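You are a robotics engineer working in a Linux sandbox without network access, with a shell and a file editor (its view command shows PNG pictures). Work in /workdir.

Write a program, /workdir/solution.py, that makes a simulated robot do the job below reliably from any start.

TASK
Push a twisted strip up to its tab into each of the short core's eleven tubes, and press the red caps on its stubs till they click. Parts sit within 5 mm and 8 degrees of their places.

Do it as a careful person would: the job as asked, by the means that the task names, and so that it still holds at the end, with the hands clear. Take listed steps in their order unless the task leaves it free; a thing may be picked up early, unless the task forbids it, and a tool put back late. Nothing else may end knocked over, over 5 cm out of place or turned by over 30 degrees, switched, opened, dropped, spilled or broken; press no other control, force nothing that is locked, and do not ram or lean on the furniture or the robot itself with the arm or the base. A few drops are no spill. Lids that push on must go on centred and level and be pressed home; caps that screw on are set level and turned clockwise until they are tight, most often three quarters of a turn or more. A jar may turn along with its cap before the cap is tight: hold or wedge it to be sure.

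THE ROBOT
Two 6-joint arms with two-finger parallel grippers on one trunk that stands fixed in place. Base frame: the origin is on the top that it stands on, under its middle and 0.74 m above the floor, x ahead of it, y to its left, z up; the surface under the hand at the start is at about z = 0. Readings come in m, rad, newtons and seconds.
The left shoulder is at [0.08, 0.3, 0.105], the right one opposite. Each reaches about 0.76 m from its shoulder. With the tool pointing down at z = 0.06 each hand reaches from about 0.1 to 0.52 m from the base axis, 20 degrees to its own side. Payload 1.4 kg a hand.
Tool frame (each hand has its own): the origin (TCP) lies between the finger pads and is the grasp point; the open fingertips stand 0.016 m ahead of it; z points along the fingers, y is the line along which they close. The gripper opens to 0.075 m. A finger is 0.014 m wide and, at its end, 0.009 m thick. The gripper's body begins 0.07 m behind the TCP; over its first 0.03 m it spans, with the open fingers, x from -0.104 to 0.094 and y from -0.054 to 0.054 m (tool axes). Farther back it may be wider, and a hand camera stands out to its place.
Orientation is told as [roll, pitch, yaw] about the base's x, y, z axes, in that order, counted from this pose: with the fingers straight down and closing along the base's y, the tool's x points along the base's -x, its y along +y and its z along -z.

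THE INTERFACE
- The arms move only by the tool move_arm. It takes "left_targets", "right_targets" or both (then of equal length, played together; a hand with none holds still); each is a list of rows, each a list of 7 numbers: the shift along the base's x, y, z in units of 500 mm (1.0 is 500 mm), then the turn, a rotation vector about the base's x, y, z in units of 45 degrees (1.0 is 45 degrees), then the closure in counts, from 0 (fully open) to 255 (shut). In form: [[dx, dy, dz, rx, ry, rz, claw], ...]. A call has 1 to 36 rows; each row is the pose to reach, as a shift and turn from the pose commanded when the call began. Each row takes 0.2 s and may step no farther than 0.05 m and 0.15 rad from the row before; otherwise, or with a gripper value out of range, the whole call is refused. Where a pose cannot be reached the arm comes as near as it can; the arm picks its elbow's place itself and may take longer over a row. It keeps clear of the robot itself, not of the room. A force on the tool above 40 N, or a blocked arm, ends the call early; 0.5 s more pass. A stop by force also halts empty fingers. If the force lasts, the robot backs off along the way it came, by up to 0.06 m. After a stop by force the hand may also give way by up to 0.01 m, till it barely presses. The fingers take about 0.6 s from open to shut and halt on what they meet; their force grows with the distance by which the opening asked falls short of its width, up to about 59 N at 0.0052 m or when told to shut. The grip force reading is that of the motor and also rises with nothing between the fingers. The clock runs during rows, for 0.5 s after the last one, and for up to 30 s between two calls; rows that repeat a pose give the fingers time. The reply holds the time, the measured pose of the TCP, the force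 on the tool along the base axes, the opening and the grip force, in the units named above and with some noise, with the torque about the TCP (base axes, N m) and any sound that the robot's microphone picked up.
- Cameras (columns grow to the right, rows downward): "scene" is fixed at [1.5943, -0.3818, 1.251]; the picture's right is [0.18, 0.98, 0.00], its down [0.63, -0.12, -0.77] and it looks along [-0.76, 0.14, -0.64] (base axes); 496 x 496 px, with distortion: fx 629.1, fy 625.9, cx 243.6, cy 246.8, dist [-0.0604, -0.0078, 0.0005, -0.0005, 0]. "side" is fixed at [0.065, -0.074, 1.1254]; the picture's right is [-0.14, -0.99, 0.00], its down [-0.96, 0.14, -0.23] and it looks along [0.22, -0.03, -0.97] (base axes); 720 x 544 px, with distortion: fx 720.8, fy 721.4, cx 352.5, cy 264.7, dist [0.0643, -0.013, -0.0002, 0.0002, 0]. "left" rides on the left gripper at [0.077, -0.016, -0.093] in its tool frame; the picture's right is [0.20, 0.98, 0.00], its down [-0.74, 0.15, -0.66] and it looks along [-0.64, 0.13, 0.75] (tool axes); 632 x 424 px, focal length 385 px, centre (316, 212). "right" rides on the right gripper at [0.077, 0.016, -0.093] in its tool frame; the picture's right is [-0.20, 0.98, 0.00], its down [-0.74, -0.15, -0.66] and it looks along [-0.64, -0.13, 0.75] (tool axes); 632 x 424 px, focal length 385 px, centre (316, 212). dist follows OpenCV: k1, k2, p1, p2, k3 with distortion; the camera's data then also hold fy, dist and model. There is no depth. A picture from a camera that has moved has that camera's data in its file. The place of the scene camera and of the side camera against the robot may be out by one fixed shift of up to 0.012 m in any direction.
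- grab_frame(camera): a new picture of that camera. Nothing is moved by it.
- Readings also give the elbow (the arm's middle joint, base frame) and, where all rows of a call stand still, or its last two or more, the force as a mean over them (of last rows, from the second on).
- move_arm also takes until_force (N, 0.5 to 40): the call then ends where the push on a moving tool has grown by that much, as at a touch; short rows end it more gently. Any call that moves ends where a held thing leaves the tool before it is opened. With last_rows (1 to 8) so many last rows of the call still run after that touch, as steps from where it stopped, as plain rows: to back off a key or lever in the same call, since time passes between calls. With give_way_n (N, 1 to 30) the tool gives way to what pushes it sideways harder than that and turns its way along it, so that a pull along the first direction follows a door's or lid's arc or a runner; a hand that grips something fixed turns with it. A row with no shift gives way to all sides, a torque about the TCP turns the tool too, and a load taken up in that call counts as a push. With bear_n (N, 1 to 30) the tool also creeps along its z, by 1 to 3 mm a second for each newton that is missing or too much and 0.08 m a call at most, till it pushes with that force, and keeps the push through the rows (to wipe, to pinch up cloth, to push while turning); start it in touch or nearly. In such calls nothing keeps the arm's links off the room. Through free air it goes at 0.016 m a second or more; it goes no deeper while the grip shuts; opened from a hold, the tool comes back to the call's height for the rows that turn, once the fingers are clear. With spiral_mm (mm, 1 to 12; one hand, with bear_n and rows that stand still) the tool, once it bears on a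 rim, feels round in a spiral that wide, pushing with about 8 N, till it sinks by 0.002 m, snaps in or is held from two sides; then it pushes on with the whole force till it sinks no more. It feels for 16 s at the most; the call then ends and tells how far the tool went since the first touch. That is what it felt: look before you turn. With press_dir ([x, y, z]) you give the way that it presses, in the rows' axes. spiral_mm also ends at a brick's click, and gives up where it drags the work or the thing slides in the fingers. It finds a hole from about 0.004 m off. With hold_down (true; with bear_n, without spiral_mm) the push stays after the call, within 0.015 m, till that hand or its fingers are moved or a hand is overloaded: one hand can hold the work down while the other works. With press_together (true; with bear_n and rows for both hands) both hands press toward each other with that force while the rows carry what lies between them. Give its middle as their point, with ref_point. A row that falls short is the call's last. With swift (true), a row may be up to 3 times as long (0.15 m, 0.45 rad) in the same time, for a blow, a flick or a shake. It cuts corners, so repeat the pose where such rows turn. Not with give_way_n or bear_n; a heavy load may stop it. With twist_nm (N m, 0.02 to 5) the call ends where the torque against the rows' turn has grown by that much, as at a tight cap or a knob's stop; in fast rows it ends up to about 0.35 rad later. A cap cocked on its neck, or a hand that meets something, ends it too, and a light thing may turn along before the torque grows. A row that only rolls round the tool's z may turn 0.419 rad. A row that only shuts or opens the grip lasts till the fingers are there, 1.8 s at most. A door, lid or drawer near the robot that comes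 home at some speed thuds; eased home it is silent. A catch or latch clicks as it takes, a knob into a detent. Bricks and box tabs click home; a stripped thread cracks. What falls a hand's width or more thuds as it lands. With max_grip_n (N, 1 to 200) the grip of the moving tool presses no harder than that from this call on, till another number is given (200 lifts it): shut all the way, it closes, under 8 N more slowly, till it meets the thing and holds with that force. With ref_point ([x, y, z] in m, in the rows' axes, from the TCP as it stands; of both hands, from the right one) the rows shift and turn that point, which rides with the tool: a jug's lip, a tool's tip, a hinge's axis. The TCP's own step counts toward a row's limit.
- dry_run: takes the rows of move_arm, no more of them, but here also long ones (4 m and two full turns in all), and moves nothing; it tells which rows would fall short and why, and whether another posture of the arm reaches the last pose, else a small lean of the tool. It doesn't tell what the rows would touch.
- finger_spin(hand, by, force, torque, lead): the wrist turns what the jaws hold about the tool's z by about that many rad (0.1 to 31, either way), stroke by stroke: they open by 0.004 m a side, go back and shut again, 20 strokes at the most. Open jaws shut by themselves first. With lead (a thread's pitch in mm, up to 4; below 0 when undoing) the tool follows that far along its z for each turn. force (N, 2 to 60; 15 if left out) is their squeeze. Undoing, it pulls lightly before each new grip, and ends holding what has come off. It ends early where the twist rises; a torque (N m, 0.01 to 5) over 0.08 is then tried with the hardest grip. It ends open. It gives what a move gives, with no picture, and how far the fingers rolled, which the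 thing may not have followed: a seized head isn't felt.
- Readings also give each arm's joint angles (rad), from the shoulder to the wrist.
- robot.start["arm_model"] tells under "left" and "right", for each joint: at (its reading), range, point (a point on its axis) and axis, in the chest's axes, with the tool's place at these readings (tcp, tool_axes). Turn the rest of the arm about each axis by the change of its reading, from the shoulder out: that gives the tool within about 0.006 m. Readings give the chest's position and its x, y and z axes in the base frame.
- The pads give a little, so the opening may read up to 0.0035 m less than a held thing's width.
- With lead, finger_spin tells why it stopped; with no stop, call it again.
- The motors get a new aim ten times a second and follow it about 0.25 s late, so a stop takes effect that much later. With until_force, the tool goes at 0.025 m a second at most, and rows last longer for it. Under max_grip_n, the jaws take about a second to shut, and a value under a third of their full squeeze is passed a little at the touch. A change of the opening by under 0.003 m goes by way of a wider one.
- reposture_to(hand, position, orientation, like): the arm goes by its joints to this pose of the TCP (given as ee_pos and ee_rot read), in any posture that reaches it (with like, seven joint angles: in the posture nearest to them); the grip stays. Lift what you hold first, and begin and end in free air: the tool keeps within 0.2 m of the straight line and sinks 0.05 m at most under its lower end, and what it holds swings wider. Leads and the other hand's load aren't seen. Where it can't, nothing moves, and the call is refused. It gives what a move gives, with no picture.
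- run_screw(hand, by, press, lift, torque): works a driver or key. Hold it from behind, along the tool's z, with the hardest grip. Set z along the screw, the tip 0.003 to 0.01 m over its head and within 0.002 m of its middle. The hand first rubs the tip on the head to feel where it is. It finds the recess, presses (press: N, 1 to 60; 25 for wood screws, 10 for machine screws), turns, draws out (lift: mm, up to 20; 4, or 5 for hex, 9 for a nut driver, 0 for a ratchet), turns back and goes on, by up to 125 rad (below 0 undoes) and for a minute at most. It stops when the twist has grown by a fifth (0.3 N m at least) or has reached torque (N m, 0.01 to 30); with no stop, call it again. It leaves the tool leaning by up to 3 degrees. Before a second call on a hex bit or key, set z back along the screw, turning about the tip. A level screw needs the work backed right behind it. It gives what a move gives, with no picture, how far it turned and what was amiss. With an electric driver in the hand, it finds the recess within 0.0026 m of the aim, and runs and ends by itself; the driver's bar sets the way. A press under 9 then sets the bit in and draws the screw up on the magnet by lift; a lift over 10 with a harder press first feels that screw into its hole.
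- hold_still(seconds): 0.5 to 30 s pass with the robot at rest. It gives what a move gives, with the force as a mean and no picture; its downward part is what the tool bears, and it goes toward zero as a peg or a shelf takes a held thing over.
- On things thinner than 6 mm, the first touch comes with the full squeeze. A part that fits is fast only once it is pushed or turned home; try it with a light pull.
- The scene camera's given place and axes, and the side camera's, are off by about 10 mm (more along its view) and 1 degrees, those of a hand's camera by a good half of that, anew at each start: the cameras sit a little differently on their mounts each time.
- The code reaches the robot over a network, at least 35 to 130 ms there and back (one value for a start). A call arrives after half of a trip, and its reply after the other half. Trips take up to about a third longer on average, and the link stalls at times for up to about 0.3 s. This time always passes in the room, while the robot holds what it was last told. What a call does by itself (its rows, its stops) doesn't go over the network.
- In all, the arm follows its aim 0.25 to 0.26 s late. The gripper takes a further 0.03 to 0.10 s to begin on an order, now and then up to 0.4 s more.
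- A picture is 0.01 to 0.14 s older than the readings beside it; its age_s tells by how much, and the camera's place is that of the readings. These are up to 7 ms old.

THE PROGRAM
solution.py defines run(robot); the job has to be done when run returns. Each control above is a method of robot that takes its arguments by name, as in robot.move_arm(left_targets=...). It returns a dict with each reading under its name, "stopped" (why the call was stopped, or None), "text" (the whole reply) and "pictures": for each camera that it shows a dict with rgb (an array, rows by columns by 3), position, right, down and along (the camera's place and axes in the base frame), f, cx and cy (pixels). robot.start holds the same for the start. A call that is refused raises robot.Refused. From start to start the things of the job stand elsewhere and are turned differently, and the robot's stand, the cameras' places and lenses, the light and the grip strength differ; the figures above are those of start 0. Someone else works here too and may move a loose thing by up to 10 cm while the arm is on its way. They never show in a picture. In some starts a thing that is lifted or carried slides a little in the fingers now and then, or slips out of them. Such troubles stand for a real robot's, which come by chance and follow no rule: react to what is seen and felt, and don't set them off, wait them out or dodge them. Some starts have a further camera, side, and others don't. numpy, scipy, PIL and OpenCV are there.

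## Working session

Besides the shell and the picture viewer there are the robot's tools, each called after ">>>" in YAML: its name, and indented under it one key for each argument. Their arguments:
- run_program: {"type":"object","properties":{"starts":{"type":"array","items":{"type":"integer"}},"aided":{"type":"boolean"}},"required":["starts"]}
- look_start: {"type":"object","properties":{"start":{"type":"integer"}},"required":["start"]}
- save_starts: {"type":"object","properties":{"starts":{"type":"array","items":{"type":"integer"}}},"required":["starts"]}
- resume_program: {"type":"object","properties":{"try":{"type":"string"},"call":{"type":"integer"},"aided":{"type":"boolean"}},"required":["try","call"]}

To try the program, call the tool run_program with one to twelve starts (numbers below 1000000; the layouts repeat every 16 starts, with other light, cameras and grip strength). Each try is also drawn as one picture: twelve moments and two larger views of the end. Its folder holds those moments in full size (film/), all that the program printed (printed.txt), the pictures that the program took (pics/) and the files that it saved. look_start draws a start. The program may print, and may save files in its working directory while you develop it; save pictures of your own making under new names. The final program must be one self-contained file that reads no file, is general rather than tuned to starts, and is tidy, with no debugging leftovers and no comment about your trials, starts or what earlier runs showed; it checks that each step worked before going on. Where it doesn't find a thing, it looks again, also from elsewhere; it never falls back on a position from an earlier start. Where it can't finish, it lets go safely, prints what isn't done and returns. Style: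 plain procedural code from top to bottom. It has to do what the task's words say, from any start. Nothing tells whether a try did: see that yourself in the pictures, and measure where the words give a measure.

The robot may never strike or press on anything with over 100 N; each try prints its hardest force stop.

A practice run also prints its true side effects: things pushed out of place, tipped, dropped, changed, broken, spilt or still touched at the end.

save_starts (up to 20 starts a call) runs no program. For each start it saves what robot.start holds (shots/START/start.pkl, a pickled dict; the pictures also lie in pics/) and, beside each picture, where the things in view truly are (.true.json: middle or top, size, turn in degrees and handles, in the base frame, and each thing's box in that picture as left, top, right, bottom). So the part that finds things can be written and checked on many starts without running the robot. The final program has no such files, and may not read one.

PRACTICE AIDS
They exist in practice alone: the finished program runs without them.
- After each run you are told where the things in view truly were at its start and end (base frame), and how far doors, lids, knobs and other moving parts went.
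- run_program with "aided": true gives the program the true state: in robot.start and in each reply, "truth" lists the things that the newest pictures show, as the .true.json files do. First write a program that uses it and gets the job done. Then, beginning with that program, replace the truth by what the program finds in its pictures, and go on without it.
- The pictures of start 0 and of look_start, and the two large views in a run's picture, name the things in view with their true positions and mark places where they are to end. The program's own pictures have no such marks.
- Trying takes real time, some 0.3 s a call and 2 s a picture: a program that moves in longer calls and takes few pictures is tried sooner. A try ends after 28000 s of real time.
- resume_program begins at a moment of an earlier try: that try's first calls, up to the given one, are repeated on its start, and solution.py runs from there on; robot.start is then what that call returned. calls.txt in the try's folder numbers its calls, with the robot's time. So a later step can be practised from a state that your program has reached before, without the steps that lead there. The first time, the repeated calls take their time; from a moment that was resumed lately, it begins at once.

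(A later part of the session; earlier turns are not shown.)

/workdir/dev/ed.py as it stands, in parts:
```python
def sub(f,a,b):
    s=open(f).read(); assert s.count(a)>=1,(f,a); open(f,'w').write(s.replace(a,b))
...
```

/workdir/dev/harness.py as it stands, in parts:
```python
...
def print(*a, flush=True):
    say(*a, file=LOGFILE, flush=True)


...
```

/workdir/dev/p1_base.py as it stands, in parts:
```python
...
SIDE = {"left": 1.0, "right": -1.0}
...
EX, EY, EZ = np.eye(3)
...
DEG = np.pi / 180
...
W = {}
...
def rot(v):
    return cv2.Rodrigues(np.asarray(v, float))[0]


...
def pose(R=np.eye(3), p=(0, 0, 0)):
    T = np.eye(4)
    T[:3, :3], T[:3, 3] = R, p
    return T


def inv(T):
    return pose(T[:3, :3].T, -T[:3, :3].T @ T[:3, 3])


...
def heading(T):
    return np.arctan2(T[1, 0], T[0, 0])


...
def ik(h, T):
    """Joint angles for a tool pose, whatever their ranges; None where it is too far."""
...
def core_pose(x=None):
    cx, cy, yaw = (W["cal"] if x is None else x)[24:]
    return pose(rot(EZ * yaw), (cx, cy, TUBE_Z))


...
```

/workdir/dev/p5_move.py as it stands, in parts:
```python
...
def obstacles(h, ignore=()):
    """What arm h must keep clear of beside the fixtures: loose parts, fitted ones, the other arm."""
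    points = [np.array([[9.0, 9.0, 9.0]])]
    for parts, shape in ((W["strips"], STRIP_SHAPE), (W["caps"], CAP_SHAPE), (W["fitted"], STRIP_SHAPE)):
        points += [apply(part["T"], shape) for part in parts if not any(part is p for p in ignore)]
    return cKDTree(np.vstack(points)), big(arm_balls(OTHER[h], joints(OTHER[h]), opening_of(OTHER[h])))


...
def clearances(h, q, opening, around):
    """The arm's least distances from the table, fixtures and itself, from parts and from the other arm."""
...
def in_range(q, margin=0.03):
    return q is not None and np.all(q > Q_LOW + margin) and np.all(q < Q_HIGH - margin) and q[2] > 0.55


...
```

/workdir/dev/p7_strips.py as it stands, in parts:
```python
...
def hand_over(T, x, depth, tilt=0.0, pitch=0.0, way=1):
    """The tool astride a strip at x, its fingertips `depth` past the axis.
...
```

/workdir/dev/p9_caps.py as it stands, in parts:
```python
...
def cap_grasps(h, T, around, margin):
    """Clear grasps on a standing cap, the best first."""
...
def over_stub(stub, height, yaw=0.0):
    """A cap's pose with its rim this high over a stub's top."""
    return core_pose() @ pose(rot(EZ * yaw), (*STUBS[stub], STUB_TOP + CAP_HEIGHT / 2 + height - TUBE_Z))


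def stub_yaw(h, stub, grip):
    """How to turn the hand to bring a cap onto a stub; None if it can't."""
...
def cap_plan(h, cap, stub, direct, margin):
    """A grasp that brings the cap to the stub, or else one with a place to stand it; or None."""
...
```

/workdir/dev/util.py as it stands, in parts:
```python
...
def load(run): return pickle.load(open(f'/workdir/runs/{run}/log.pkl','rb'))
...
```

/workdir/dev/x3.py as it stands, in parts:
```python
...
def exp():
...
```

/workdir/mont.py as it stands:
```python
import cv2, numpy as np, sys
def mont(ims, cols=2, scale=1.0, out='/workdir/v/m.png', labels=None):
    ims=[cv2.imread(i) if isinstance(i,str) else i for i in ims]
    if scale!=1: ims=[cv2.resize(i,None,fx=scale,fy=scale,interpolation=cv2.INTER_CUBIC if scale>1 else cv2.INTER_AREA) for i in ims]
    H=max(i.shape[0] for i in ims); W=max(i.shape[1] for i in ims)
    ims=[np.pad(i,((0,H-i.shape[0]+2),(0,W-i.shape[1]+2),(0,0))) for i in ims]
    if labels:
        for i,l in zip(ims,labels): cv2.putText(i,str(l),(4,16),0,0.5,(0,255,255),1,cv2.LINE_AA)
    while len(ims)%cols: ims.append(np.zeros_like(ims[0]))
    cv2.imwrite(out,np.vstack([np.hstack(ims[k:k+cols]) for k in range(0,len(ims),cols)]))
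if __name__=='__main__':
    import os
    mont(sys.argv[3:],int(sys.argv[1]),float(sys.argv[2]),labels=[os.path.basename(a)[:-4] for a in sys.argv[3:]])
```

```bash
cd /workdir/dev; cat p9_caps.py p9_main.py; echo ------; cat x3.py; echo -----; cat harness.py; echo -----; cat build.py; echo ----; cat lab.py; echo ----; cat fake.py; cat ed.py
```

```text
# ---------------------------------------------------------------- caps on stubs

def cap_grasps(h, T, around, margin):
    """Clear grasps on a standing cap, the best first."""
    natural = np.arctan2(T[1, 3] - 0.3 * SIDE[h], T[0, 3] - 0.06) / 2
    choices = itertools.product(np.array([10, 0, 20, 30]) * DEG, np.arange(-180, 180, 15) * DEG, (0.046, 0.036))
    for pitch, yaw, opening in sorted(choices, key=lambda c: 3 * abs(c[0] - 0.15) + abs(wrap(c[1] - natural)) / 2 - 40 * c[2]):
        S = pose(rot(EZ * yaw), T[:3, 3])
        tool = hand_over(S, 0, 0.003, pitch=pitch)
        if is_clear(h, tool, EZ, opening, around, margin):
            yield {"tool": tool, "up": EZ, "opening": opening, "shape": CAP_SHAPE,
                   "info": (round(pitch / DEG), round(yaw / DEG), opening),  #DBG
                   "grip": inv(tool) @ S}


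def over_stub(stub, height, yaw=0.0):
    """A cap's pose with its rim this high over a stub's top."""
    return core_pose() @ pose(rot(EZ * yaw), (*STUBS[stub], STUB_TOP + CAP_HEIGHT / 2 + height - TUBE_Z))


def stub_yaw(h, stub, grip):
    """How to turn the hand to bring a cap onto a stub; None if it can't."""
    around = obstacles(h)
    for yaw in sorted(np.arange(-60, 61, 10) * DEG, key=abs):
        qs = [ik(h, over_stub(stub, height, yaw) @ inv(grip)) for height in (0.04, 0.01, -0.02)]
        if all(in_range(q, 0.1) for q in qs) and clearances(h, qs[1], 0.04, around)[0] > 0.003:
            return yaw
    return None


def cap_place(h, grasp, takers, around):
    """Where to stand a cap so that one of the takers can get it: the tool's pose and the cap's."""
    for S in free_spots(CAP_SHAPE * 1.6, around):
        tool = resting(h, S, grasp, around)
        if tool is not None and any(in_range(ik(taker, hand_over(pose(p=S[:3, 3]), 0, 0, pitch=10 * DEG)), 0.2)
                                    for taker in takers):
            return tool, tool @ grasp["grip"]
    return None


def cap_plan(h, cap, stub, direct, margin):
    """A grasp that brings the cap to the stub, or else one with a place to stand it; or None."""
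    around = obstacles(h, [cap])
    options = itertools.islice(cap_grasps(h, cap["T"], around, margin), 12)
    usual = inv(hand_over(np.eye(4), 0, 0.003, pitch=10 * DEG))
    takers = [arm for arm in HANDS if stub is None or stub_yaw(arm, stub, usual) is not None]
    if direct:
        return None if stub is None else next((g for g in options if stub_yaw(h, stub, g["grip"]) is not None), None)
    for grasp in itertools.islice(options, 3):
        place = cap_place(h, grasp, takers, around)
        if place:
            return dict(grasp, place=place)
    return None


def measure_held_cap(h):
    """Measure the held cap against the core with the other hand's camera. False if that fails."""
    view, held, tool = look(OTHER[h]), W["held"][h], tool_pose(h)
    sighted = sight_core(view) or sight_core(view, afresh=True)
    prior = tool @ held["grip"]
    cov = np.diag([0.003, 0.0015, 0.003, 1 * DEG, 6 * DEG, 0.01 * DEG]) ** 2
    T, _, agree = fit_outline([view], prior, measure_cap, cov, (9, 7, 5, 4, 3, 2, 2))
    dbg("cap grip", sighted, agree, gap(prior, T) * SC, np.linalg.norm((view["T"] - T)[:3, 3]), show=(view, [(T, measure_cap)]))  #DBG
    if agree < 0.45:
        return False
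    held["grip"] = inv(tool) @ T
    return True


# ---------------------------------------------------------------- the job

def feel_empty_fingers():
    still = [[0, 0, 0, 0, 0, 0, 255]] * 4
    reply = call("move_arm", left_targets=still, right_targets=still)
    W["empty"] = {h: (reply[h + "_opening"], reply[h + "_grip_force"]) for h in HANDS}
    dbg("empty", W["empty"])  #DBG


def find_everything():
    places = [np.array([0.34, y, TUBE_Z]) for y in (0, 0.12, -0.12)]
    for h in HANDS:
        if not (find_core(h, places) and calibrate(h)):
            return False
        dbg("found", W["cal"][24:], offsets(h) / DEG)  #DBG
        places = [core_pose()[:3, 3]]
    survey(mat_points())
    dbg_map()  #DBG
    return True


def fill_tubes():
    surveys = 0
    for _ in range(60):
        checkpoint()  #DBG
        if W["filled"].all() or surveys > 3:
            break
        if not strip_step(int(np.argmin(W["filled"]))):
            surveys += 1
            survey(mat_points())
            dbg_map()  #DBG


def run(robot):
    W.update(robot=robot, reply=robot.start, random=np.random.default_rng(0), strips=[], caps=[], fitted=[],
             filled=np.zeros(TUBES, bool), seated=np.zeros(TUBES, bool), capped=[False, False],
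             claw=dict.fromkeys(HANDS, 0), aim=dict.fromkeys(HANDS), held=dict.fromkeys(HANDS))
    start_calibration(robot.start)
    feel_empty_fingers()
    for h in HANDS:
        park(h)
    if find_everything():
        fill_tubes()
------
def tc(h='left'):
    r=W['robot'].grab_frame(camera=h); return [(x['centre'],x['tilt']) for x in r['truth'] if x['name'][0]=='r']
def exp():
  for stub,h in ((0,'left'),(1,'right')):
    cap=max(W['caps'],key=lambda c:c['T'][1,3]*SIDE[h])
    plan=lambda h,c,*how: cap_plan(h,c,stub,*how)
    g=take(h,cap,W['caps'],CAP_SHAPE,plan(h,cap,True,0.003),plan)
    yaw=stub_yaw(h,stub,g['grip']); P=lambda z: over_stub(stub,z,yaw)@inv(g['grip'])
    travel(h,ik(h,P(0.04))); move(h,P(0.012),0.012); settle(h,P(0.012))
    v=look(h); dbg('own',yaw,sight_core(v),tc(h),show=(v,[(tool_pose(h)@g['grip'],measure_cap)]))
    X=np.vstack([apply(over_stub(stub,z),CAP_RIMS[::9]) for z in (0.012,-0.015)])
    dbg(watch(h,X,over_stub(stub,0)[:3,3],[P(z) for z in (0.05,0.012,-0.02)]))
    for _ in range(2):
        measure_held_cap(h); move(h,P(0.006)); settle(h,P(0.006)); dbg(tc(h))
    for z in (0.002,-0.002,-0.005,-0.008,-0.011,-0.014,-0.016,-0.018,-0.020,-0.022,-0.024):
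        t=move(h,P(z),contact=True); dbg(z,gap(P(0),tool_pose(h))*SC,W['reply'][h+'_wrist_force'],tc(h))
        if t or W['reply'][h+'_wrist_force'][2]>30: break
    let_go(h,0.02); v=look(h); dbg('after',tc(h),show=(v,[(over_stub(stub,-0.0145),measure_cap)]))
-----


# ================================================================ dev harness
import pickle, time, os, traceback
np.set_printoptions(precision=3, suppress=True, linewidth=200)
SC = np.r_[[1000] * 3, [57.3] * 3]
LOGFILE = open("dbg.txt", "w")
say = print


def print(*a, flush=True):
    say(*a, file=LOGFILE, flush=True)


D = {"n": 0, "shots": 0, "t0": time.time(), "truth": None}


def fmt(a):
    if isinstance(a, np.ndarray):
        return str(a.round(3 if abs(a).max() < 1 else 1).tolist()).replace(" ", "")
    if isinstance(a, (float, np.floating)):
        return f"{a:.4g}"
    return str(a)[:160]


def dbg(*a, show=None):
    tag = ""
    D[a[0]] = D.get(a[0], 0) + 1
    if show is not None and show[0] is not None:
        view, Ts = show
        im = cv2.resize(np.clip(view["rgb"][:, :, ::-1], 0, 255).astype(np.uint8), None, fx=2, fy=2, interpolation=cv2.INTER_CUBIC)
        for T in Ts:
            T, measure = T if isinstance(T, tuple) else (T, measure_strip)
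            X, n, miss, w = measure(view, T, 1.5)
            for u, m, k in zip((project(view, X, T) + 0.5) * 2 - 0.5, miss, w):
                cv2.circle(im, tuple(np.round(u * 8).astype(int).tolist()), 9, (0, 0, 255) if k < 0.3 or abs(m) > 1 else (0, 255, 255), -1, cv2.LINE_AA, 3)
        tag = f"d{D['n']:04d}_{a[0]}.jpg"
        cv2.imwrite(tag, im, [cv2.IMWRITE_JPEG_QUALITY, 88])
    print(D["n"], *[fmt(x) for x in a], tag, flush=True)


def state():
    return {k: v for k, v in W.items() if k != "robot"}


LIMIT = {"give up": 4, "chose": 32}


def checkpoint(final=False):
    if not final and any(D.get(k, 0) > v for k, v in LIMIT.items()):
        raise SystemExit
    pickle.dump(state(), open(f"state{D['n']:04d}.pkl", "wb"))
    print(D["n"], "checkpoint; sim", W["reply"]["time_s"], "real", round(time.time() - D["t0"]), "cpu", round(time.process_time()), flush=True)


def dbg_map():
    for s in W["strips"]:
        dbg("  strip", s["T"][:3, 3], heading(s["T"]) / DEG, roll_of(s["T"]) / DEG, round(s["support"]), s["whole"])
    for s in W["caps"]:
        dbg("  cap", s["T"][:3, 3], s["whole"])


def dbg_parts():
    return [s["T"] for s in W["strips"]] + [(c["T"], measure_cap) for c in W["caps"]]


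def true_tab(tube):
    y = in_tube(tube, 0)[1, 3]
    t = [x for x in D["truth"] or [] if x["name"][0] == "t" and abs(x["centre"][2] - 0.044) < 0.005 and abs(x["centre"][1] - y) < 0.013]
    return [(x["centre"][0], x["centre"][2], x["tilt"]) for x in t]


class Spy:
    def __init__(self, robot):
        self.r, self.start, self.Refused = robot, robot.start, robot.Refused

    def __getattr__(self, name):
        def f(**k):
            D["n"] += 1
            out = getattr(self.r, name)(**k)
            if name == "grab_frame":
                p = dict(out["pictures"][k["camera"]])
                D["truth"] = out.get("truth")
                p["rgb"] = cv2.imencode(".png", p["rgb"])[1]
                keep = {a: b for a, b in state().items() if a not in ("random",)}
                keep["reply"] = {a: b for a, b in keep["reply"].items() if a != "pictures"}
                pickle.dump(dict(c=k["camera"], p=p, W=keep, truth=out.get("truth")), open(f"pic{D['n']:04d}.pkl", "wb"))
            else:
                extra = [l for l in out["text"].split("\n") if not l.startswith(("left", "right", "chest", "time_s", "truth", "stops so far")) or "reach" in l]
                if extra:
                    print(D["n"], "  >>", " | ".join(extra)[:150], flush=True)
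            return out
        return f


main = run


def run(robot):
    try:
        if RESUME:
            saved = pickle.load(open(RESUME.split("@")[0], "rb"))
            W.update(saved.get("W", saved), robot=Spy(robot), reply=robot.start)
            W.setdefault("random", np.random.default_rng(1))
            D["n"] = int(RESUME.split("@")[1] if "@" in RESUME else RESUME[-8:-4])
            exec(ENTRY)
        else:
            main(Spy(robot))
    except SystemExit:
        print("exit")
    except Exception:
        print(traceback.format_exc()[-900:])
        say("CRASH")
    checkpoint(True)
-----
import sys,glob,re
src=''.join(open(f).read() for f in sorted(glob.glob('/workdir/dev/p[0-9]*_*.py')))
if len(sys.argv)>1 and sys.argv[1]=='final':
    out=''.join(l for l in src.splitlines(True) if '#DBG' not in l)
else:
    resume=sys.argv[1] if len(sys.argv)>1 and sys.argv[1]!='-' else ''
    entry=sys.argv[2] if len(sys.argv)>2 else 'work()'
    extra=open(sys.argv[3]).read() if len(sys.argv)>3 else ''
    out=src+open('/workdir/dev/harness.py').read()+f'\nRESUME={resume!r}\nENTRY={entry!r}\n'+extra
open('/workdir/solution.py','w').write(out)
compile(out,'solution.py','exec')
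----
import sys,pickle,glob,os,time; sys.path.insert(0,'/workdir'); sys.path.insert(0,'/workdir/dev')
from mont import mont
src=''.join(open(f).read() for f in sorted(glob.glob('/workdir/dev/p[0-9]*_*.py')))
exec(compile(src,'/tmp/all.py','exec')); open('/tmp/all.py','w').write(src)
np.set_printoptions(precision=3,suppress=True,linewidth=200); SC=np.r_[[1000]*3,[57.3]*3]
def dbg(*a,show=None): print(*[x.round(3) if isinstance(x,np.ndarray) else round(x,4) if isinstance(x,float) else x for x in a])
def rundir(run): return glob.glob(f'/workdir/runs/{run}*')[0]
def restore(run,n):
    e=pickle.load(open(f'{rundir(run)}/pic{n:04d}.pkl','rb')); W.clear(); W.update(e['W']); W['random']=np.random.default_rng(0)
    p=dict(e['p']); p['rgb']=cv2.imdecode(p['rgb'],1)
    class R:
        def grab_frame(s,camera): return {'pictures':{camera:p}}
    W['robot']=R(); v=look(e['c']); v['truth']=e['truth']; v['raw']=p['rgb']; return v
def shots(run): return [int(f[-8:-4]) for f in sorted(glob.glob(rundir(run)+'/pic0*.pkl')+glob.glob(rundir(run)+'/pic1*.pkl'))]
def crop(v,X,r=70,s=4,Ts=(),gamma=0.7,img=None,pts=None):
    c=project(v,np.array(X,float)); M=np.array([[s,0,s*(r-c[0])],[0,s,s*(r-c[1])]])
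    src=v['raw'][:,:,::-1] if img is None else np.dstack([np.clip(img,0,255)]*3)
    im=cv2.warpAffine((255*(src/255)**gamma).astype(np.uint8),M,(2*r*s,2*r*s),flags=cv2.INTER_CUBIC)
    for T in Ts:
        T,me=T if isinstance(T,tuple) else (T,measure_strip)
        P,n,miss,w=me(v,T,1.5)
        for u,m,k in zip(project(v,P,T)@M[:,:2].T+M[:,2],miss,w): cv2.circle(im,tuple(np.round(u*8).astype(int).tolist()),9,(0,0,255) if k<0.3 or abs(m)>1 else (0,255,255),-1,cv2.LINE_AA,3)
    if pts is not None:
        for u in project(v,pts)@M[:,:2].T+M[:,2]: cv2.circle(im,tuple(np.round(u*8).astype(int).tolist()),9,(255,255,0),-1,cv2.LINE_AA,3)
    return im
----
"""Blind kinematic stand-in for the robot: checks that the planning code runs."""
import sys,pickle,time,json,glob,os; sys.path.insert(0,'/workdir'); os.makedirs('/tmp/f',exist_ok=True); os.chdir('/tmp/f')
import solution as S
from solution import *
print=say
def setup(s):
    st=pickle.load(open(f'/workdir/shots/{s}/start.pkl','rb')); st.pop('pictures_',None)
    tr=json.load(open(sorted(glob.glob(f'/workdir/shots/{s}/pics/*scene*.true.json'))[0]))['things']
    W.update(robot=None, reply=dict(st), random=np.random.default_rng(0), filled=np.zeros(TUBES, bool), strips=[], caps=[], fitted=[], claw=dict.fromkeys(HANDS, 0), aim=dict.fromkeys(HANDS), held=dict.fromkeys(HANDS))
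    start_calibration(st); lf=[t for t in tr if t['name']=='leaflet'][0]['centre']
    rk=[t['centre'] for t in tr if t['name'][0]=='t' and t['tilt']==0][0]
    ys=[rk[1]-np.sign(rk[1]-lf[1])*(0.218+0.033*k) for k in range(6)]
    W['cal'][24:]=rk[0]+0.001,min(ys,key=lambda y:abs(y-lf[1])),0
    for t in tr:
        if t['name'][0]=='t':
            r=t['tilt']*DEG if t['tilt']>3 else 0
            W['strips'].append(dict(T=pose(rot(EZ*t['yaw']*DEG)@rot(EX*r),t['centre']),whole=True,fails=0,support=200))
        if t['name'][0]=='r': W['caps'].append(dict(T=pose(p=t['centre']),whole=True,fails=0))
def put(h,q):
    T=fk(h,q); W['reply'][h+'_ee_pos']=T[:3,3]; W['reply'][h+'_ee_rot']=Rotation.from_matrix(T[:3,:3]@DOWN).as_euler('xyz')
if __name__=='__main__':
  for s in map(int,sys.argv[1:]):
    setup(s); t=time.time()
    for h in HANDS: assert route(h,rest_joints(h)) is not None; put(h,rest_joints(h))
    out=[]
    for _ in range(30):
        if W['filled'].all(): break
        tube=int(np.argmin(W['filled'])); job=choose_strip(tube)
        if job is None: out.append('NONE'); break
        strip,h,g=job; forget(W['strips'],strip)
        if 'place' in g:
            T=g['place'][1]; r=roll_of(T); T=rolled(T,np.sign(r+1e-9)*max(abs(r),48*DEG)-r); T[2,3]=0.009
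            W['strips'].append(dict(T=T,whole=True,fails=0,support=200)); out.append(h[0]+('s' if g['info'][0]==TAB_GRIP else 'n')+('-' if g['info'][3]<0 else ''))
        else: W['filled'][tube]=True; W['fitted'].append(dict(T=in_tube(tube,0))); out.append(h[0].upper())
    print(s,W['cal'][24:26],' '.join(out),round(time.time()-t),[''.join(h[0] for h in HANDS if can_insert(h,k)) for k in range(11)],[(x['T'][:3,3],round(heading(x['T'])/DEG),round(roll_of(x['T'])/DEG)) for x in W['strips']])

def sub(f,a,b):
    s=open(f).read(); assert s.count(a)>=1,(f,a); open(f,'w').write(s.replace(a,b))
def between(f,a,b,new):
    s=open(f).read(); i=s.index(a); j=s.index(b,i) if b else len(s); open(f,'w').write(s[:i]+new+s[j:])
```

```bash
cd /workdir/dev; cat > t30.py <<'E'
from lab import *
W.update(pickle.load(open('/workdir/runs/010_start4/state0051.pkl','rb')))
print(W['caps'], core_pose()[:3,3])
for stub,h in ((0,'left'),(1,'right')):
    cap=max(W['caps'],key=lambda c:c['T'][1,3]*SIDE[h])
    for z in (None,0.0095):
        if z: cap['T'][2,3]=z
        around=obstacles(h,[cap])
        gs=list(itertools.islice(cap_grasps(h,cap['T'],around,0.003),12))
        print(h,z,[(g['info'],stub_yaw(h,stub,g['grip'])) for g in gs])
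    usual=inv(hand_over(np.eye(4),0,0.003,pitch=10*DEG))
    for yaw in (-30,0,30):
        qs=[ik(h,over_stub(stub,hh,yaw*DEG)@inv(usual)) for hh in (0.04,0.01,-0.02)]
        print(yaw,qs,clearances(h,qs[1],0.04,obstacles(h)))
E
python t30.py; ls /workdir/shots/4/pics; python - <<'E'
import json,glob
for s in range(16):
    tr=json.load(open(sorted(glob.glob(f'/workdir/shots/{s}/pics/*scene*.true.json'))[0]))['things']
    print(s,[(t['name'],t['centre'],t['tilt']) for t in tr if t['name'][0]=='r'], set(t['name'] for t in tr if t['name'][0] not in 'rt'))
E
```

```text
[{'T': array([[ 1.   ,  0.   , -0.005,  0.327],
       [ 0.   ,  1.   ,  0.003,  0.116],
       [ 0.005, -0.003,  1.   ,  0.004],
       [ 0.   ,  0.   ,  0.   ,  1.   ]]), 'whole': np.True_, 'fails': 0}, {'T': array([[ 1.   ,  0.   ,  0.004,  0.196],
       [ 0.   ,  1.   , -0.003, -0.143],
       [-0.004,  0.003,  1.   ,  0.006],
       [ 0.   ,  0.   ,  0.   ,  1.   ]]), 'whole': np.True_, 'fails': 0}] [ 0.357 -0.008  0.045]
left None []
left 0.0095 []
-30 [array([-0.456,  0.505,  1.095,  1.368,  0.012,  0.066]), array([-0.456,  0.484,  1.246,  1.237,  0.012,  0.066]), array([-0.456,  0.481,  1.369,  1.117,  0.012,  0.066])] [0.017 0.1   0.439]
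0 [array([-0.439,  0.504,  1.095,  1.384, -0.074, -0.433]), array([-0.439,  0.484,  1.246,  1.254, -0.074, -0.433]), array([-0.439,  0.481,  1.369,  1.133, -0.074, -0.433])] [0.018 0.106 0.397]
30 [array([-0.426,  0.503,  1.094,  1.442, -0.142, -0.942]), array([-0.426,  0.482,  1.246,  1.311, -0.142, -0.942]), array([-0.426,  0.479,  1.37 ,  1.191, -0.142, -0.942])] [0.017 0.103 0.369]
right None [((10, 30, 0.046), np.float64(0.0)), ((10, 15, 0.046), np.float64(0.0)), ((10, 45, 0.046), np.float64(0.0)), ((10, 0, 0.046), np.float64(0.0)), ((10, 60, 0.046), np.float64(0.0)), ((10, -15, 0.046), np.float64(0.0)), ((0, 30, 0.046), None), ((10, 75, 0.046), np.float64(0.0)), ((10, 30, 0.036), np.float64(0.0)), ((0, 15, 0.046), None), ((10, -30, 0.046), np.float64(0.0)), ((10, 15, 0.036), np.float64(0.0))]
right 0.0095 [((10, 30, 0.046), np.float64(0.0)), ((10, 15, 0.046), np.float64(0.0)), ((10, 45, 0.046), np.float64(0.0)), ((10, 0, 0.046), np.float64(0.0)), ((10, 60, 0.046), np.float64(0.0)), ((10, -15, 0.046), np.float64(0.0)), ((0, 30, 0.046), None), ((10, 75, 0.046), np.float64(0.0)), ((10, 30, 0.036), np.float64(0.0)), ((0, 15, 0.046), None), ((10, -30, 0.046), np.float64(0.0)), ((10, 15, 0.036), np.float64(0.0))]
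-30 [array([0.391, 0.472, 1.141, 1.421, 0.138, 0.907]), array([0.391, 0.454, 1.288, 1.293, 0.138, 0.907]), array([0.391, 0.453, 1.409, 1.173, 0.138, 0.907])] [0.017 0.087 0.226]
0 [array([0.405, 0.473, 1.141, 1.366, 0.068, 0.399]), array([0.405, 0.455, 1.288, 1.238, 0.068, 0.399]), array([0.405, 0.454, 1.409, 1.118, 0.068, 0.399])] [0.018 0.092 0.271]
30 [array([ 0.422,  0.474,  1.141,  1.353, -0.018, -0.1  ]), array([ 0.422,  0.456,  1.288,  1.224, -0.018, -0.1  ]), array([ 0.422,  0.455,  1.408,  1.105, -0.018, -0.1  ])] [0.017 0.097 0.298]
000_left.json
000_left.png
000_left.true.json
000_right.json
000_right.png
000_right.true.json
000_scene.json
000_scene.png
000_scene.true.json
000_side.json
000_side.png
000_side.true.json
0 [('red dust cap', [0.166, -0.22, 0.01], 0), ('red dust cap', [0.166, -0.064, 0.01], 0)] {'leaflet'}
1 [('red dust cap', [0.448, 0.174, 0.01], 0), ('red dust cap', [0.234, -0.117, 0.01], 0)] {'leaflet'}
2 [('red dust cap', [0.197, 0.104, 0.01], 0), ('red dust cap', [0.281, -0.212, 0.01], 0)] {'leaflet'}
3 [('red dust cap', [0.339, -0.087, 0.01], 0), ('red dust cap', [0.293, -0.222, 0.01], 0)] {'leaflet'}
4 [('red dust cap', [0.33, 0.121, 0.01], 0), ('red dust cap', [0.2, -0.138, 0.01], 0)] {'leaflet'}
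5 [('red dust cap', [0.167, 0.055, 0.01], 0), ('red dust cap', [0.287, 0.182, 0.01], 0)] {'leaflet'}
6 [('red dust cap', [0.198, -0.155, 0.01], 0), ('red dust cap', [0.228, -0.416, 0.01], 0)] {'leaflet'}
7 [('red dust cap', [0.133, -0.098, 0.01], 0), ('red dust cap', [0.289, -0.303, 0.01], 0)] {'leaflet'}
8 [('red dust cap', [0.171, 0.199, 0.01], 0), ('red dust cap', [0.24, -0.053, 0.01], 0)] {'leaflet'}
9 [('red dust cap', [0.174, 0.019, 0.01], 0), ('red dust cap', [0.193, 0.104, 0.01], 0)] {'leaflet'}
10 [('red dust cap', [0.158, -0.08, 0.01], 0), ('red dust cap', [0.251, -0.158, 0.01], 0)] {'leaflet'}
11 [('red dust cap', [0.254, -0.057, 0.01], 0), ('red dust cap', [0.277, -0.258, 0.01], 0)] {'leaflet'}
12 [('red dust cap', [0.277, 0.184, 0.01], 0), ('red dust cap', [0.278, 0.121, 0.01], 0)] {'leaflet'}
13 [('red dust cap', [0.179, 0.03, 0.01], 0), ('red dust cap', [0.332, -0.141, 0.01], 0)] {'leaflet'}
14 [('red dust cap', [0.287, -0.048, 0.01], 0), ('red dust cap', [0.301, 0.007, 0.01], 0)] {'leaflet'}
15 [('red dust cap', [0.301, 0.182, 0.01], 0), ('red dust cap', [0.27, 0.004, 0.01], 0)] {'leaflet'}
```

```bash
cd /workdir/dev; cat > t30.py <<'E'
from lab import *
W.update(pickle.load(open('/workdir/runs/010_start4/state0051.pkl','rb')))
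h='left'
cap=W['caps'][0]; cap['T'][2,3]=0.0095
around=obstacles(h,[cap])
for s in W['strips']: print(s['T'][:3,3],heading(s['T'])/DEG)
for pitch in (0,10,20,30):
  for yaw in range(-90,91,30):
    S=pose(rot(EZ*yaw*DEG),cap['T'][:3,3]); tool=hand_over(S,0,0.003,pitch=pitch*DEG); q=ik(h,tool)
    print(pitch,yaw,in_range(q,0.06),clearances(h,q,0.036,around)[:2]*1000,end=' | ')
  print()
E
python t30.py
```

```text
[0.321 0.48  0.009] 48.91076011700754
[0.212 0.36  0.004] 90.3945669196059
[0.358 0.375 0.025] -1.124690350939493
[0.356 0.341 0.026] -0.8326156809028331
[0.186 0.166 0.012] 60.65795539236528
[0.278 0.031 0.004] -14.34350056551054
[ 0.298 -0.085  0.006] -128.314490183126
[ 0.356 -0.263  0.023] 0.4837409748768232
[ 0.286 -0.176  0.007] -177.2939332593757
[ 0.339 -0.41   0.02 ] 2.7102564180232047
[ 0.359 -0.367  0.017] 2.838053902925405
0 -90 True [-13.25  37.89] | 0 -60 True [-25.85   37.126] | 0 -30 True [-26.477  47.578] | 0 0 True [-25.85   57.135] | 0 30 True [-26.478  62.616] | 0 60 True [-25.481  71.758] | 0 90 False [-13.25   74.066] | 
10 -90 True [-15.275  49.915] | 10 -60 True [-19.317  47.852] | 10 -30 True [-21.635  52.867] | 10 0 True [-16.537  55.015] | 10 30 True [-21.636  58.827] | 10 60 True [-19.317  67.3  ] | 10 90 False [-15.275  67.291] | 
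20 -90 True [-16.491  59.951] | 20 -60 True [-15.92   54.427] | 20 -30 True [-15.798  44.558] | 20 0 True [-8.693 48.019] | 20 30 True [-15.799  51.352] | 20 60 True [-15.919  55.311] | 20 90 False [-16.493  42.275] | 
30 -90 True [-15.955  57.961] | 30 -60 True [-12.078  30.075] | 30 -30 True [-9.144 18.995] | 30 0 True [-2.552 21.414] | 30 30 True [-9.145 28.653] | 30 60 True [-12.078  40.157] | 30 90 False [-20.648  16.87 ] | 
```

View /workdir/shots/4/pics/000_side.png

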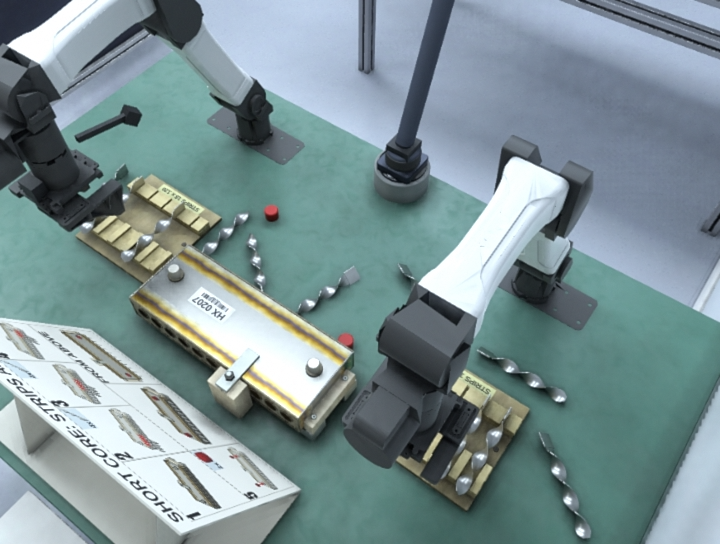

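```bash
cd /workdir/dev; python - <<'E'
from ed import *
sub('p9_caps.py','np.array([10, 0, 20, 30]) * DEG','np.arange(0, 51, 10) * DEG')
E
cat > t30.py <<'E'
from lab import *
W.update(pickle.load(open('/workdir/runs/010_start4/state0051.pkl','rb')))
for stub,h in ((0,'left'),(1,'right')):
    cap=max(W['caps'],key=lambda c:c['T'][1,3]*SIDE[h])
    cap['T'][2,3]=0.0095
    t=time.time(); g=cap_plan(h,cap,stub,True,0.003); print(g and g['info'],time.time()-t)
E
python t30.py
python - <<'E'
from ed import *
sub('x3.py',"def exp():\n","def exp():\n  for c in W['caps']: c['T'][2,3]=0.0095; c['support']=1\n")
E
python build.py /workdir/runs/010_start4/state0051.pkl 'exp()' x3.py
```

```text
(40, 15, 0.046) 0.6053943634033203
(10, 30, 0.046) 0.04741954803466797
```

>>> resume_program:
  try: "010_start4"
  call: 51
  aided: true

```text
start 4: the program ran to its end; ended at 184 s after 18 calls; force stops 0; side effects: sc cap1 is still touched; picture: runs/013_start4/film.png
truly, at the start (base frame, m): tabbed strip middle [0.359, 0.377, 0.03], turned 0.0 degrees; tabbed strip middle [0.359, 0.344, 0.03], turned 0.0 degrees; tabbed strip middle [0.326, 0.483, 0.009], turned 49.0 degrees; tabbed strip middle [0.216, 0.361, 0.009], turned 91.0 degrees; tabbed strip middle [0.281, 0.038, 0.009], turned -15.0 degrees; tabbed strip middle [0.191, 0.169, 0.009], turned 61.0 degrees; tabbed strip middle [0.291, -0.174, 0.01], turned -178.0 degrees; tabbed strip middle [0.359, -0.257, 0.03], turned 0.0 degrees; tabbed strip middle [0.303, -0.083, 0.01], turned -129.0 degrees; tabbed strip middle [0.347, -0.412, 0.01], turned 6.0 degrees; tabbed strip middle [0.359, -0.356, 0.03], turned 0.0 degrees; red dust cap middle [0.33, 0.121, 0.01], turned -37.0 degrees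; red dust cap middle [0.2, -0.138, 0.01], turned 11.0 degrees; leaflet middle [0.639, -0.005, 0.133], turned -90.0 degrees
truly, at the end (base frame, m): tabbed strip middle [0.359, 0.377, 0.03], turned 0.0 degrees; tabbed strip middle [0.359, 0.344, 0.03], turned 0.0 degrees; tabbed strip middle [0.326, 0.483, 0.009], turned 49.0 degrees; tabbed strip middle [0.216, 0.361, 0.009], turned 91.0 degrees; tabbed strip middle [0.281, 0.038, 0.009], turned -15.0 degrees; tabbed strip middle [0.191, 0.169, 0.009], turned 61.0 degrees; tabbed strip middle [0.291, -0.174, 0.01], turned -178.0 degrees; tabbed strip middle [0.359, -0.257, 0.03], turned 0.0 degrees; tabbed strip middle [0.303, -0.083, 0.01], turned -129.0 degrees; tabbed strip middle [0.347, -0.412, 0.01], turned 6.0 degrees; tabbed strip middle [0.359, -0.356, 0.03], turned 0.0 degrees; red dust cap middle [0.415, 0.129, 0.101], turned -53.0 degrees; red dust cap middle [0.2, -0.138, 0.01], turned 11.0 degrees; leaflet middle [0.639, -0.005, 0.133], turned -90.0 degrees
CRASH
```

```bash
cd /workdir/runs; cat $(ls -d */ | tail -1)dbg.txt; ls 013_start4
```

```text
53 close True 1.01 [0.329,0.118,0.01] -4.469e-05 0.08623 d0053_close.jpg
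53 plan -0.00281 (40, 15, 0.046) False 
56 down 4.839 [1.3,2.2,0.0] [-16.7, 4.3, 19.1] 
57 at grasp [-5.6,1.1,-5.0,-1.3,-1.6,-0.4] 
58 shut 0.0226 53.2 True [-3.6,-1.4,-4.9,-0.7,-0.9,-0.3] 
63 own 0 False [([0.414, 0.129, 0.104], 1), ([0.2, -0.138, 0.01], 0)] d0063_own.jpg
64 True 
65 cap grip True 0.5 [-0.8,-0.2,-2.3,0.0,-3.3,0.0] 0.3321 d0065_cap grip.jpg
Traceback (most recent call last):
  File "solution.py", line 1864, in run
    exec(ENTRY)
    ~~~~^^^^^^^
  File "<string>", line 1, in <module>
  File "solution.py", line 1890, in exp
    measure_held_cap(h); move(h,P(0.006)); settle(h,P(0.006)); dbg(tc(h))
                                                               ~~~^^^^^^^
  File "solution.py", line 1786, in dbg
    D[a[0]] = D.get(a[0], 0) + 1
              ~~~~~^^^^^^^^^
TypeError: unhashable type: 'list'

69 checkpoint; sim 184.3 real 36 cpu 8
calls.txt
d0053_close.jpg
d0063_own.jpg
d0065_cap grip.jpg
dbg.txt
film
film.png
pic0053.pkl
pic0062.pkl
pic0063.pkl
pic0065.pkl
pic0069.pkl
pics
printed.txt
solution.py
state0069.pkl
```

```bash
cd /workdir/runs/013_start4; python /workdir/mont.py 2 0.7 d0063_own.jpg "d0065_cap grip.jpg"; cd /workdir/dev; sed -i 's/dbg(tc(h))/dbg("t",tc(h))/' x3.py; sed -i 's/D\[a\[0\]\] = D.get(a\[0\], 0) + 1/D[str(a[0])] = D.get(str(a[0]), 0) + 1/' harness.py; python build.py /workdir/runs/010_start4/state0051.pkl 'exp()' x3.py
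```

```text
(no output)
```

View /workdir/v/m.png

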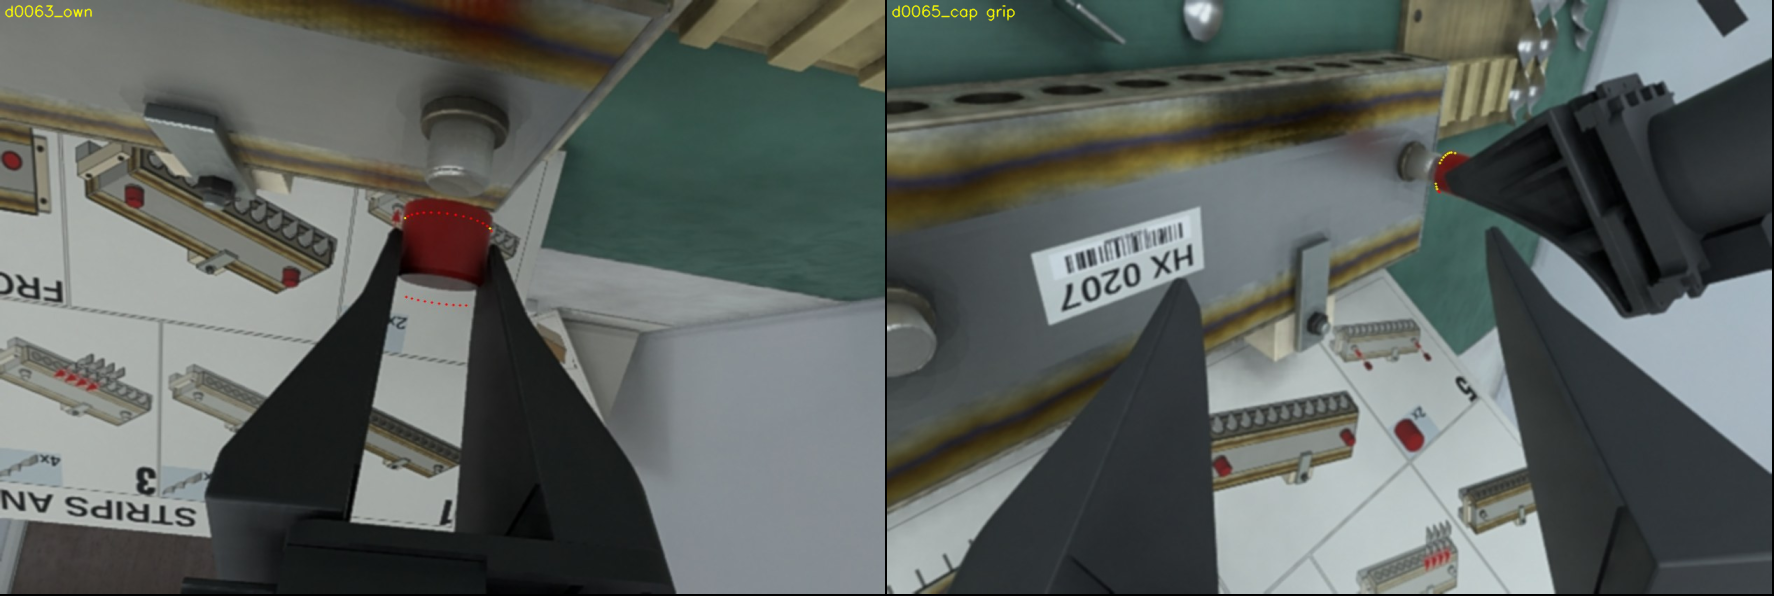

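>>> resume_program:
  try: "010_start4"
  call: 51
  aided: true

```text
start 4: the program ran to its end; ended at 240 s after 101 calls; force stops 0; side effects: none; picture: runs/014_start4/film.png
truly, at the start (base frame, m): tabbed strip middle [0.359, 0.377, 0.03], turned 0.0 degrees; tabbed strip middle [0.359, 0.344, 0.03], turned 0.0 degrees; tabbed strip middle [0.326, 0.483, 0.009], turned 49.0 degrees; tabbed strip middle [0.216, 0.361, 0.009], turned 91.0 degrees; tabbed strip middle [0.281, 0.038, 0.009], turned -15.0 degrees; tabbed strip middle [0.191, 0.169, 0.009], turned 61.0 degrees; tabbed strip middle [0.291, -0.174, 0.01], turned -178.0 degrees; tabbed strip middle [0.359, -0.257, 0.03], turned 0.0 degrees; tabbed strip middle [0.303, -0.083, 0.01], turned -129.0 degrees; tabbed strip middle [0.347, -0.412, 0.01], turned 6.0 degrees; tabbed strip middle [0.359, -0.356, 0.03], turned 0.0 degrees; red dust cap middle [0.33, 0.121, 0.01], turned -37.0 degrees; red dust cap middle [0.2, -0.138, 0.01], turned 11.0 degrees; leaflet middle [0.639, -0.005, 0.133], turned -90.0 degrees
truly, at the end (base frame, m): tabbed strip middle [0.359, 0.377, 0.03], turned 0.0 degrees; tabbed strip middle [0.359, 0.344, 0.03], turned 0.0 degrees; tabbed strip middle [0.326, 0.483, 0.009], turned 49.0 degrees; tabbed strip middle [0.216, 0.361, 0.009], turned 91.0 degrees; tabbed strip middle [0.281, 0.038, 0.009], turned -15.0 degrees; tabbed strip middle [0.191, 0.169, 0.009], turned 61.0 degrees; tabbed strip middle [0.291, -0.174, 0.01], turned -178.0 degrees; tabbed strip middle [0.359, -0.257, 0.03], turned 0.0 degrees; tabbed strip middle [0.303, -0.083, 0.01], turned -129.0 degrees; tabbed strip middle [0.347, -0.412, 0.01], turned 6.0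 degrees; tabbed strip middle [0.359, -0.356, 0.03], turned 0.0 degrees; red dust cap middle [0.415, 0.13, 0.081], turned -51.0 degrees; red dust cap middle [0.367, -0.117, 0.076], turned 158.0 degrees; leaflet middle [0.639, -0.005, 0.133], turned -90.0 degrees
```

```bash
cd /workdir/runs; cat $(ls -d */ | tail -1)dbg.txt | cut -c1-220; cd 014_start4; python /workdir/mont.py 2 0.6 d*own.jpg d*after.jpg d*grip.jpg
```

```text
53 close True 0.9892 [0.329,0.119,0.01] -4.42e-05 0.2093 d0053_close.jpg
53 plan -0.002743 (40, 15, 0.046) False 
57 down 5.476 [1.7,0.3,0.0] [-13.7, 3.0, 17.4] 
58 at grasp [-3.8,0.5,-5.7,0.3,-0.6,-0.1] 
59 shut 0.0226 52.7 True [-3.3,-0.7,-5.5,0.3,-0.2,-0.2] 
66 own 0 False [([0.415, 0.129, 0.103], 0), ([0.2, -0.138, 0.01], 0)] d0066_own.jpg
67 True 
68 cap grip True 0.65 [-0.6,-0.2,-2.3,0.0,-3.2,-0.0] 0.3327 d0068_cap grip.jpg
72 t [([0.415, 0.129, 0.099], 4), ([0.2, -0.138, 0.01], 0)] 
73 cap grip True 0.7 [0.069,-0.035,-0.351,0.008,-0.13,0.0] 0.3349 d0073_cap grip.jpg
76 t [([0.415, 0.13, 0.101], 4), ([0.2, -0.138, 0.01], 0)] 
78 0.002 [-0.9,0.7,-1.8,0.1,0.1,0.3] [0.4, -1.7, 0.9] [([0.415, 0.13, 0.096], 4), ([0.2, -0.138, 0.01], 0)] 
80 -0.002 [0.7,0.4,1.3,0.0,-0.0,0.2] [0.3, -0.1, -0.1] [([0.415, 0.13, 0.093], 4), ([0.2, -0.138, 0.01], 0)] 
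82 -0.005 [2.2,0.5,3.2,0.1,0.0,0.2] [1.0, -0.1, 0.0] [([0.415, 0.13, 0.091], 4), ([0.2, -0.138, 0.01], 0)] 
84 -0.008 [4.3,0.3,5.9,0.1,-0.0,0.2] [-0.2, -0.4, 0.2] [([0.415, 0.13, 0.087], 4), ([0.2, -0.138, 0.01], 0)] 
86 -0.011 [5.6,0.2,7.3,0.1,0.0,0.2] [0.7, 0.1, 0.3] [([0.415, 0.13, 0.085], 4), ([0.2, -0.138, 0.01], 0)] 
88 -0.014 [7.3,0.2,9.9,0.1,-0.1,0.2] [-1.0, 1.3, 3.9] [([0.415, 0.13, 0.082], 4), ([0.2, -0.138, 0.01], 0)] 
90 -0.016 [7.8,1.0,10.9,0.1,-0.1,0.2] [-2.2, -0.4, 5.1] [([0.415, 0.13, 0.082], 3), ([0.2, -0.138, 0.01], 0)] 
91   >> heard: snap
92 -0.018 [8.4,0.8,11.6,0.1,-0.2,0.2] [-3.5, 1.1, 7.2] [([0.416, 0.13, 0.081], 3), ([0.2, -0.138, 0.01], 0)] 
94 -0.02 [8.8,0.9,12.0,0.2,-0.3,0.2] [-3.8, 0.5, 9.3] [([0.416, 0.13, 0.081], 3), ([0.2, -0.138, 0.01], 0)] 
96 -0.022 [9.1,1.1,12.2,0.3,-0.5,0.2] [-6.7, 1.6, 15.3] [([0.415, 0.13, 0.081], 3), ([0.2, -0.138, 0.01], 0)] 
98 -0.024 [9.3,1.2,12.4,0.3,-0.6,0.2] [-8.2, 1.4, 16.8] [([0.415, 0.13, 0.081], 3), ([0.2, -0.138, 0.01], 0)] 
102 after [([0.415, 0.13, 0.081], 0), ([0.2, -0.138, 0.01], 0)] d0102_after.jpg
104 close True 0.9892 [0.198,-0.139,0.01] -4.123e-05 0.1512 d0104_close.jpg
104 plan -0.003323 (10, 30, 0.046) False 
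109 down 2.283 [0.061,0.354,0.0] [0.3, -0.9, 12.4] 
110 at grasp [-0.5,0.4,-3.0,0.1,0.3,-0.5] 
111 shut 0.0229 52.8 True [-0.6,0.2,-2.9,0.1,0.3,-0.4] 
116 own 0 True [([0.415, 0.13, 0.081], 0), ([0.414, -0.138, 0.108], 0)] d0116_own.jpg
117 True 
118 cap grip True 0.6 [0.8,0.0,0.5,0.1,-1.3,0.0] 0.2521 d0118_cap grip.jpg
122 t [([0.415, 0.13, 0.081], 0), ([0.413, -0.138, 0.102], 1)] 
123 cap grip True 0.65 [0.266,0.245,-0.71,-0.021,0.281,-0.0] 0.2555 d0123_cap grip.jpg
126 t [([0.415, 0.13, 0.081], 0), ([0.413, -0.138, 0.103], 1)] 
128 0.002 [-0.1,-0.6,-2.7,-0.0,0.2,-0.0] [0.9, 1.3, 0.5] [([0.415, 0.13, 0.081], 0), ([0.412, -0.138, 0.099], 1)] 
130 -0.002 [0.7,-1.1,0.9,-0.0,0.2,0.1] [-1.0, -0.8, 1.1] [([0.415, 0.13, 0.081], 0), ([0.412, -0.139, 0.096], 1)] 
132 -0.005 [0.9,-1.2,1.4,-0.1,0.1,0.1] [1.5, 1.1, 7.6] [([0.415, 0.13, 0.081], 0), ([0.412, -0.139, 0.096], 1)] 
134 -0.008 [1.3,-0.9,2.1,-0.2,-0.2,0.1] [1.3, 1.8, 11.0] [([0.415, 0.13, 0.081], 0), ([0.412, -0.139, 0.096], 1)] 
136 -0.011 [1.6,-0.3,2.7,-0.2,-0.5,-0.0] [0.2, -0.2, 13.9] [([0.415, 0.13, 0.081], 0), ([0.412, -0.139, 0.096], 1)] 
138 -0.014 [1.8,-0.4,3.4,-0.3,-0.6,-0.0] [0.0, -0.1, 20.1] [([0.415, 0.13, 0.081], 0), ([0.412, -0.139, 0.095], 1)] 
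140 -0.016 [1.9,-0.3,3.8,-0.4,-0.8,-0.0] [-0.3, 0.5, 20.7] [([0.415, 0.13, 0.081], 0), ([0.412, -0.139, 0.095], 1)] 
142 -0.018 [2.3,-1.0,4.9,-0.5,-1.0,0.0] [-1.1, -1.1, 23.7] [([0.415, 0.13, 0.081], 0), ([0.412, -0.139, 0.095], 1)] 
144 -0.02 [3.0,-0.8,5.7,-0.4,-0.9,-0.0] [-0.7, -1.2, 25.2] [([0.415, 0.13, 0.081], 0), ([0.412, -0.139, 0.095], 1)] 
146 -0.022 [3.6,-1.0,7.7,-0.4,-0.9,-0.0] [-1.4, -0.7, 26.3] [([0.415, 0.13, 0.081], 0), ([0.413, -0.139, 0.095], 1)] 
148 -0.024 [3.9,-1.3,9.2,-0.3,-0.7,-0.0] [-1.3, -1.5, 26.9] [([0.415, 0.13, 0.081], 0), ([0.413, -0.139, 0.095], 2)] 
152 after [([0.415, 0.13, 0.081], 0), ([0.367, -0.117, 0.076], 180)] d0152_after.jpg
152 checkpoint; sim 240.1 real 146 cpu 14
```

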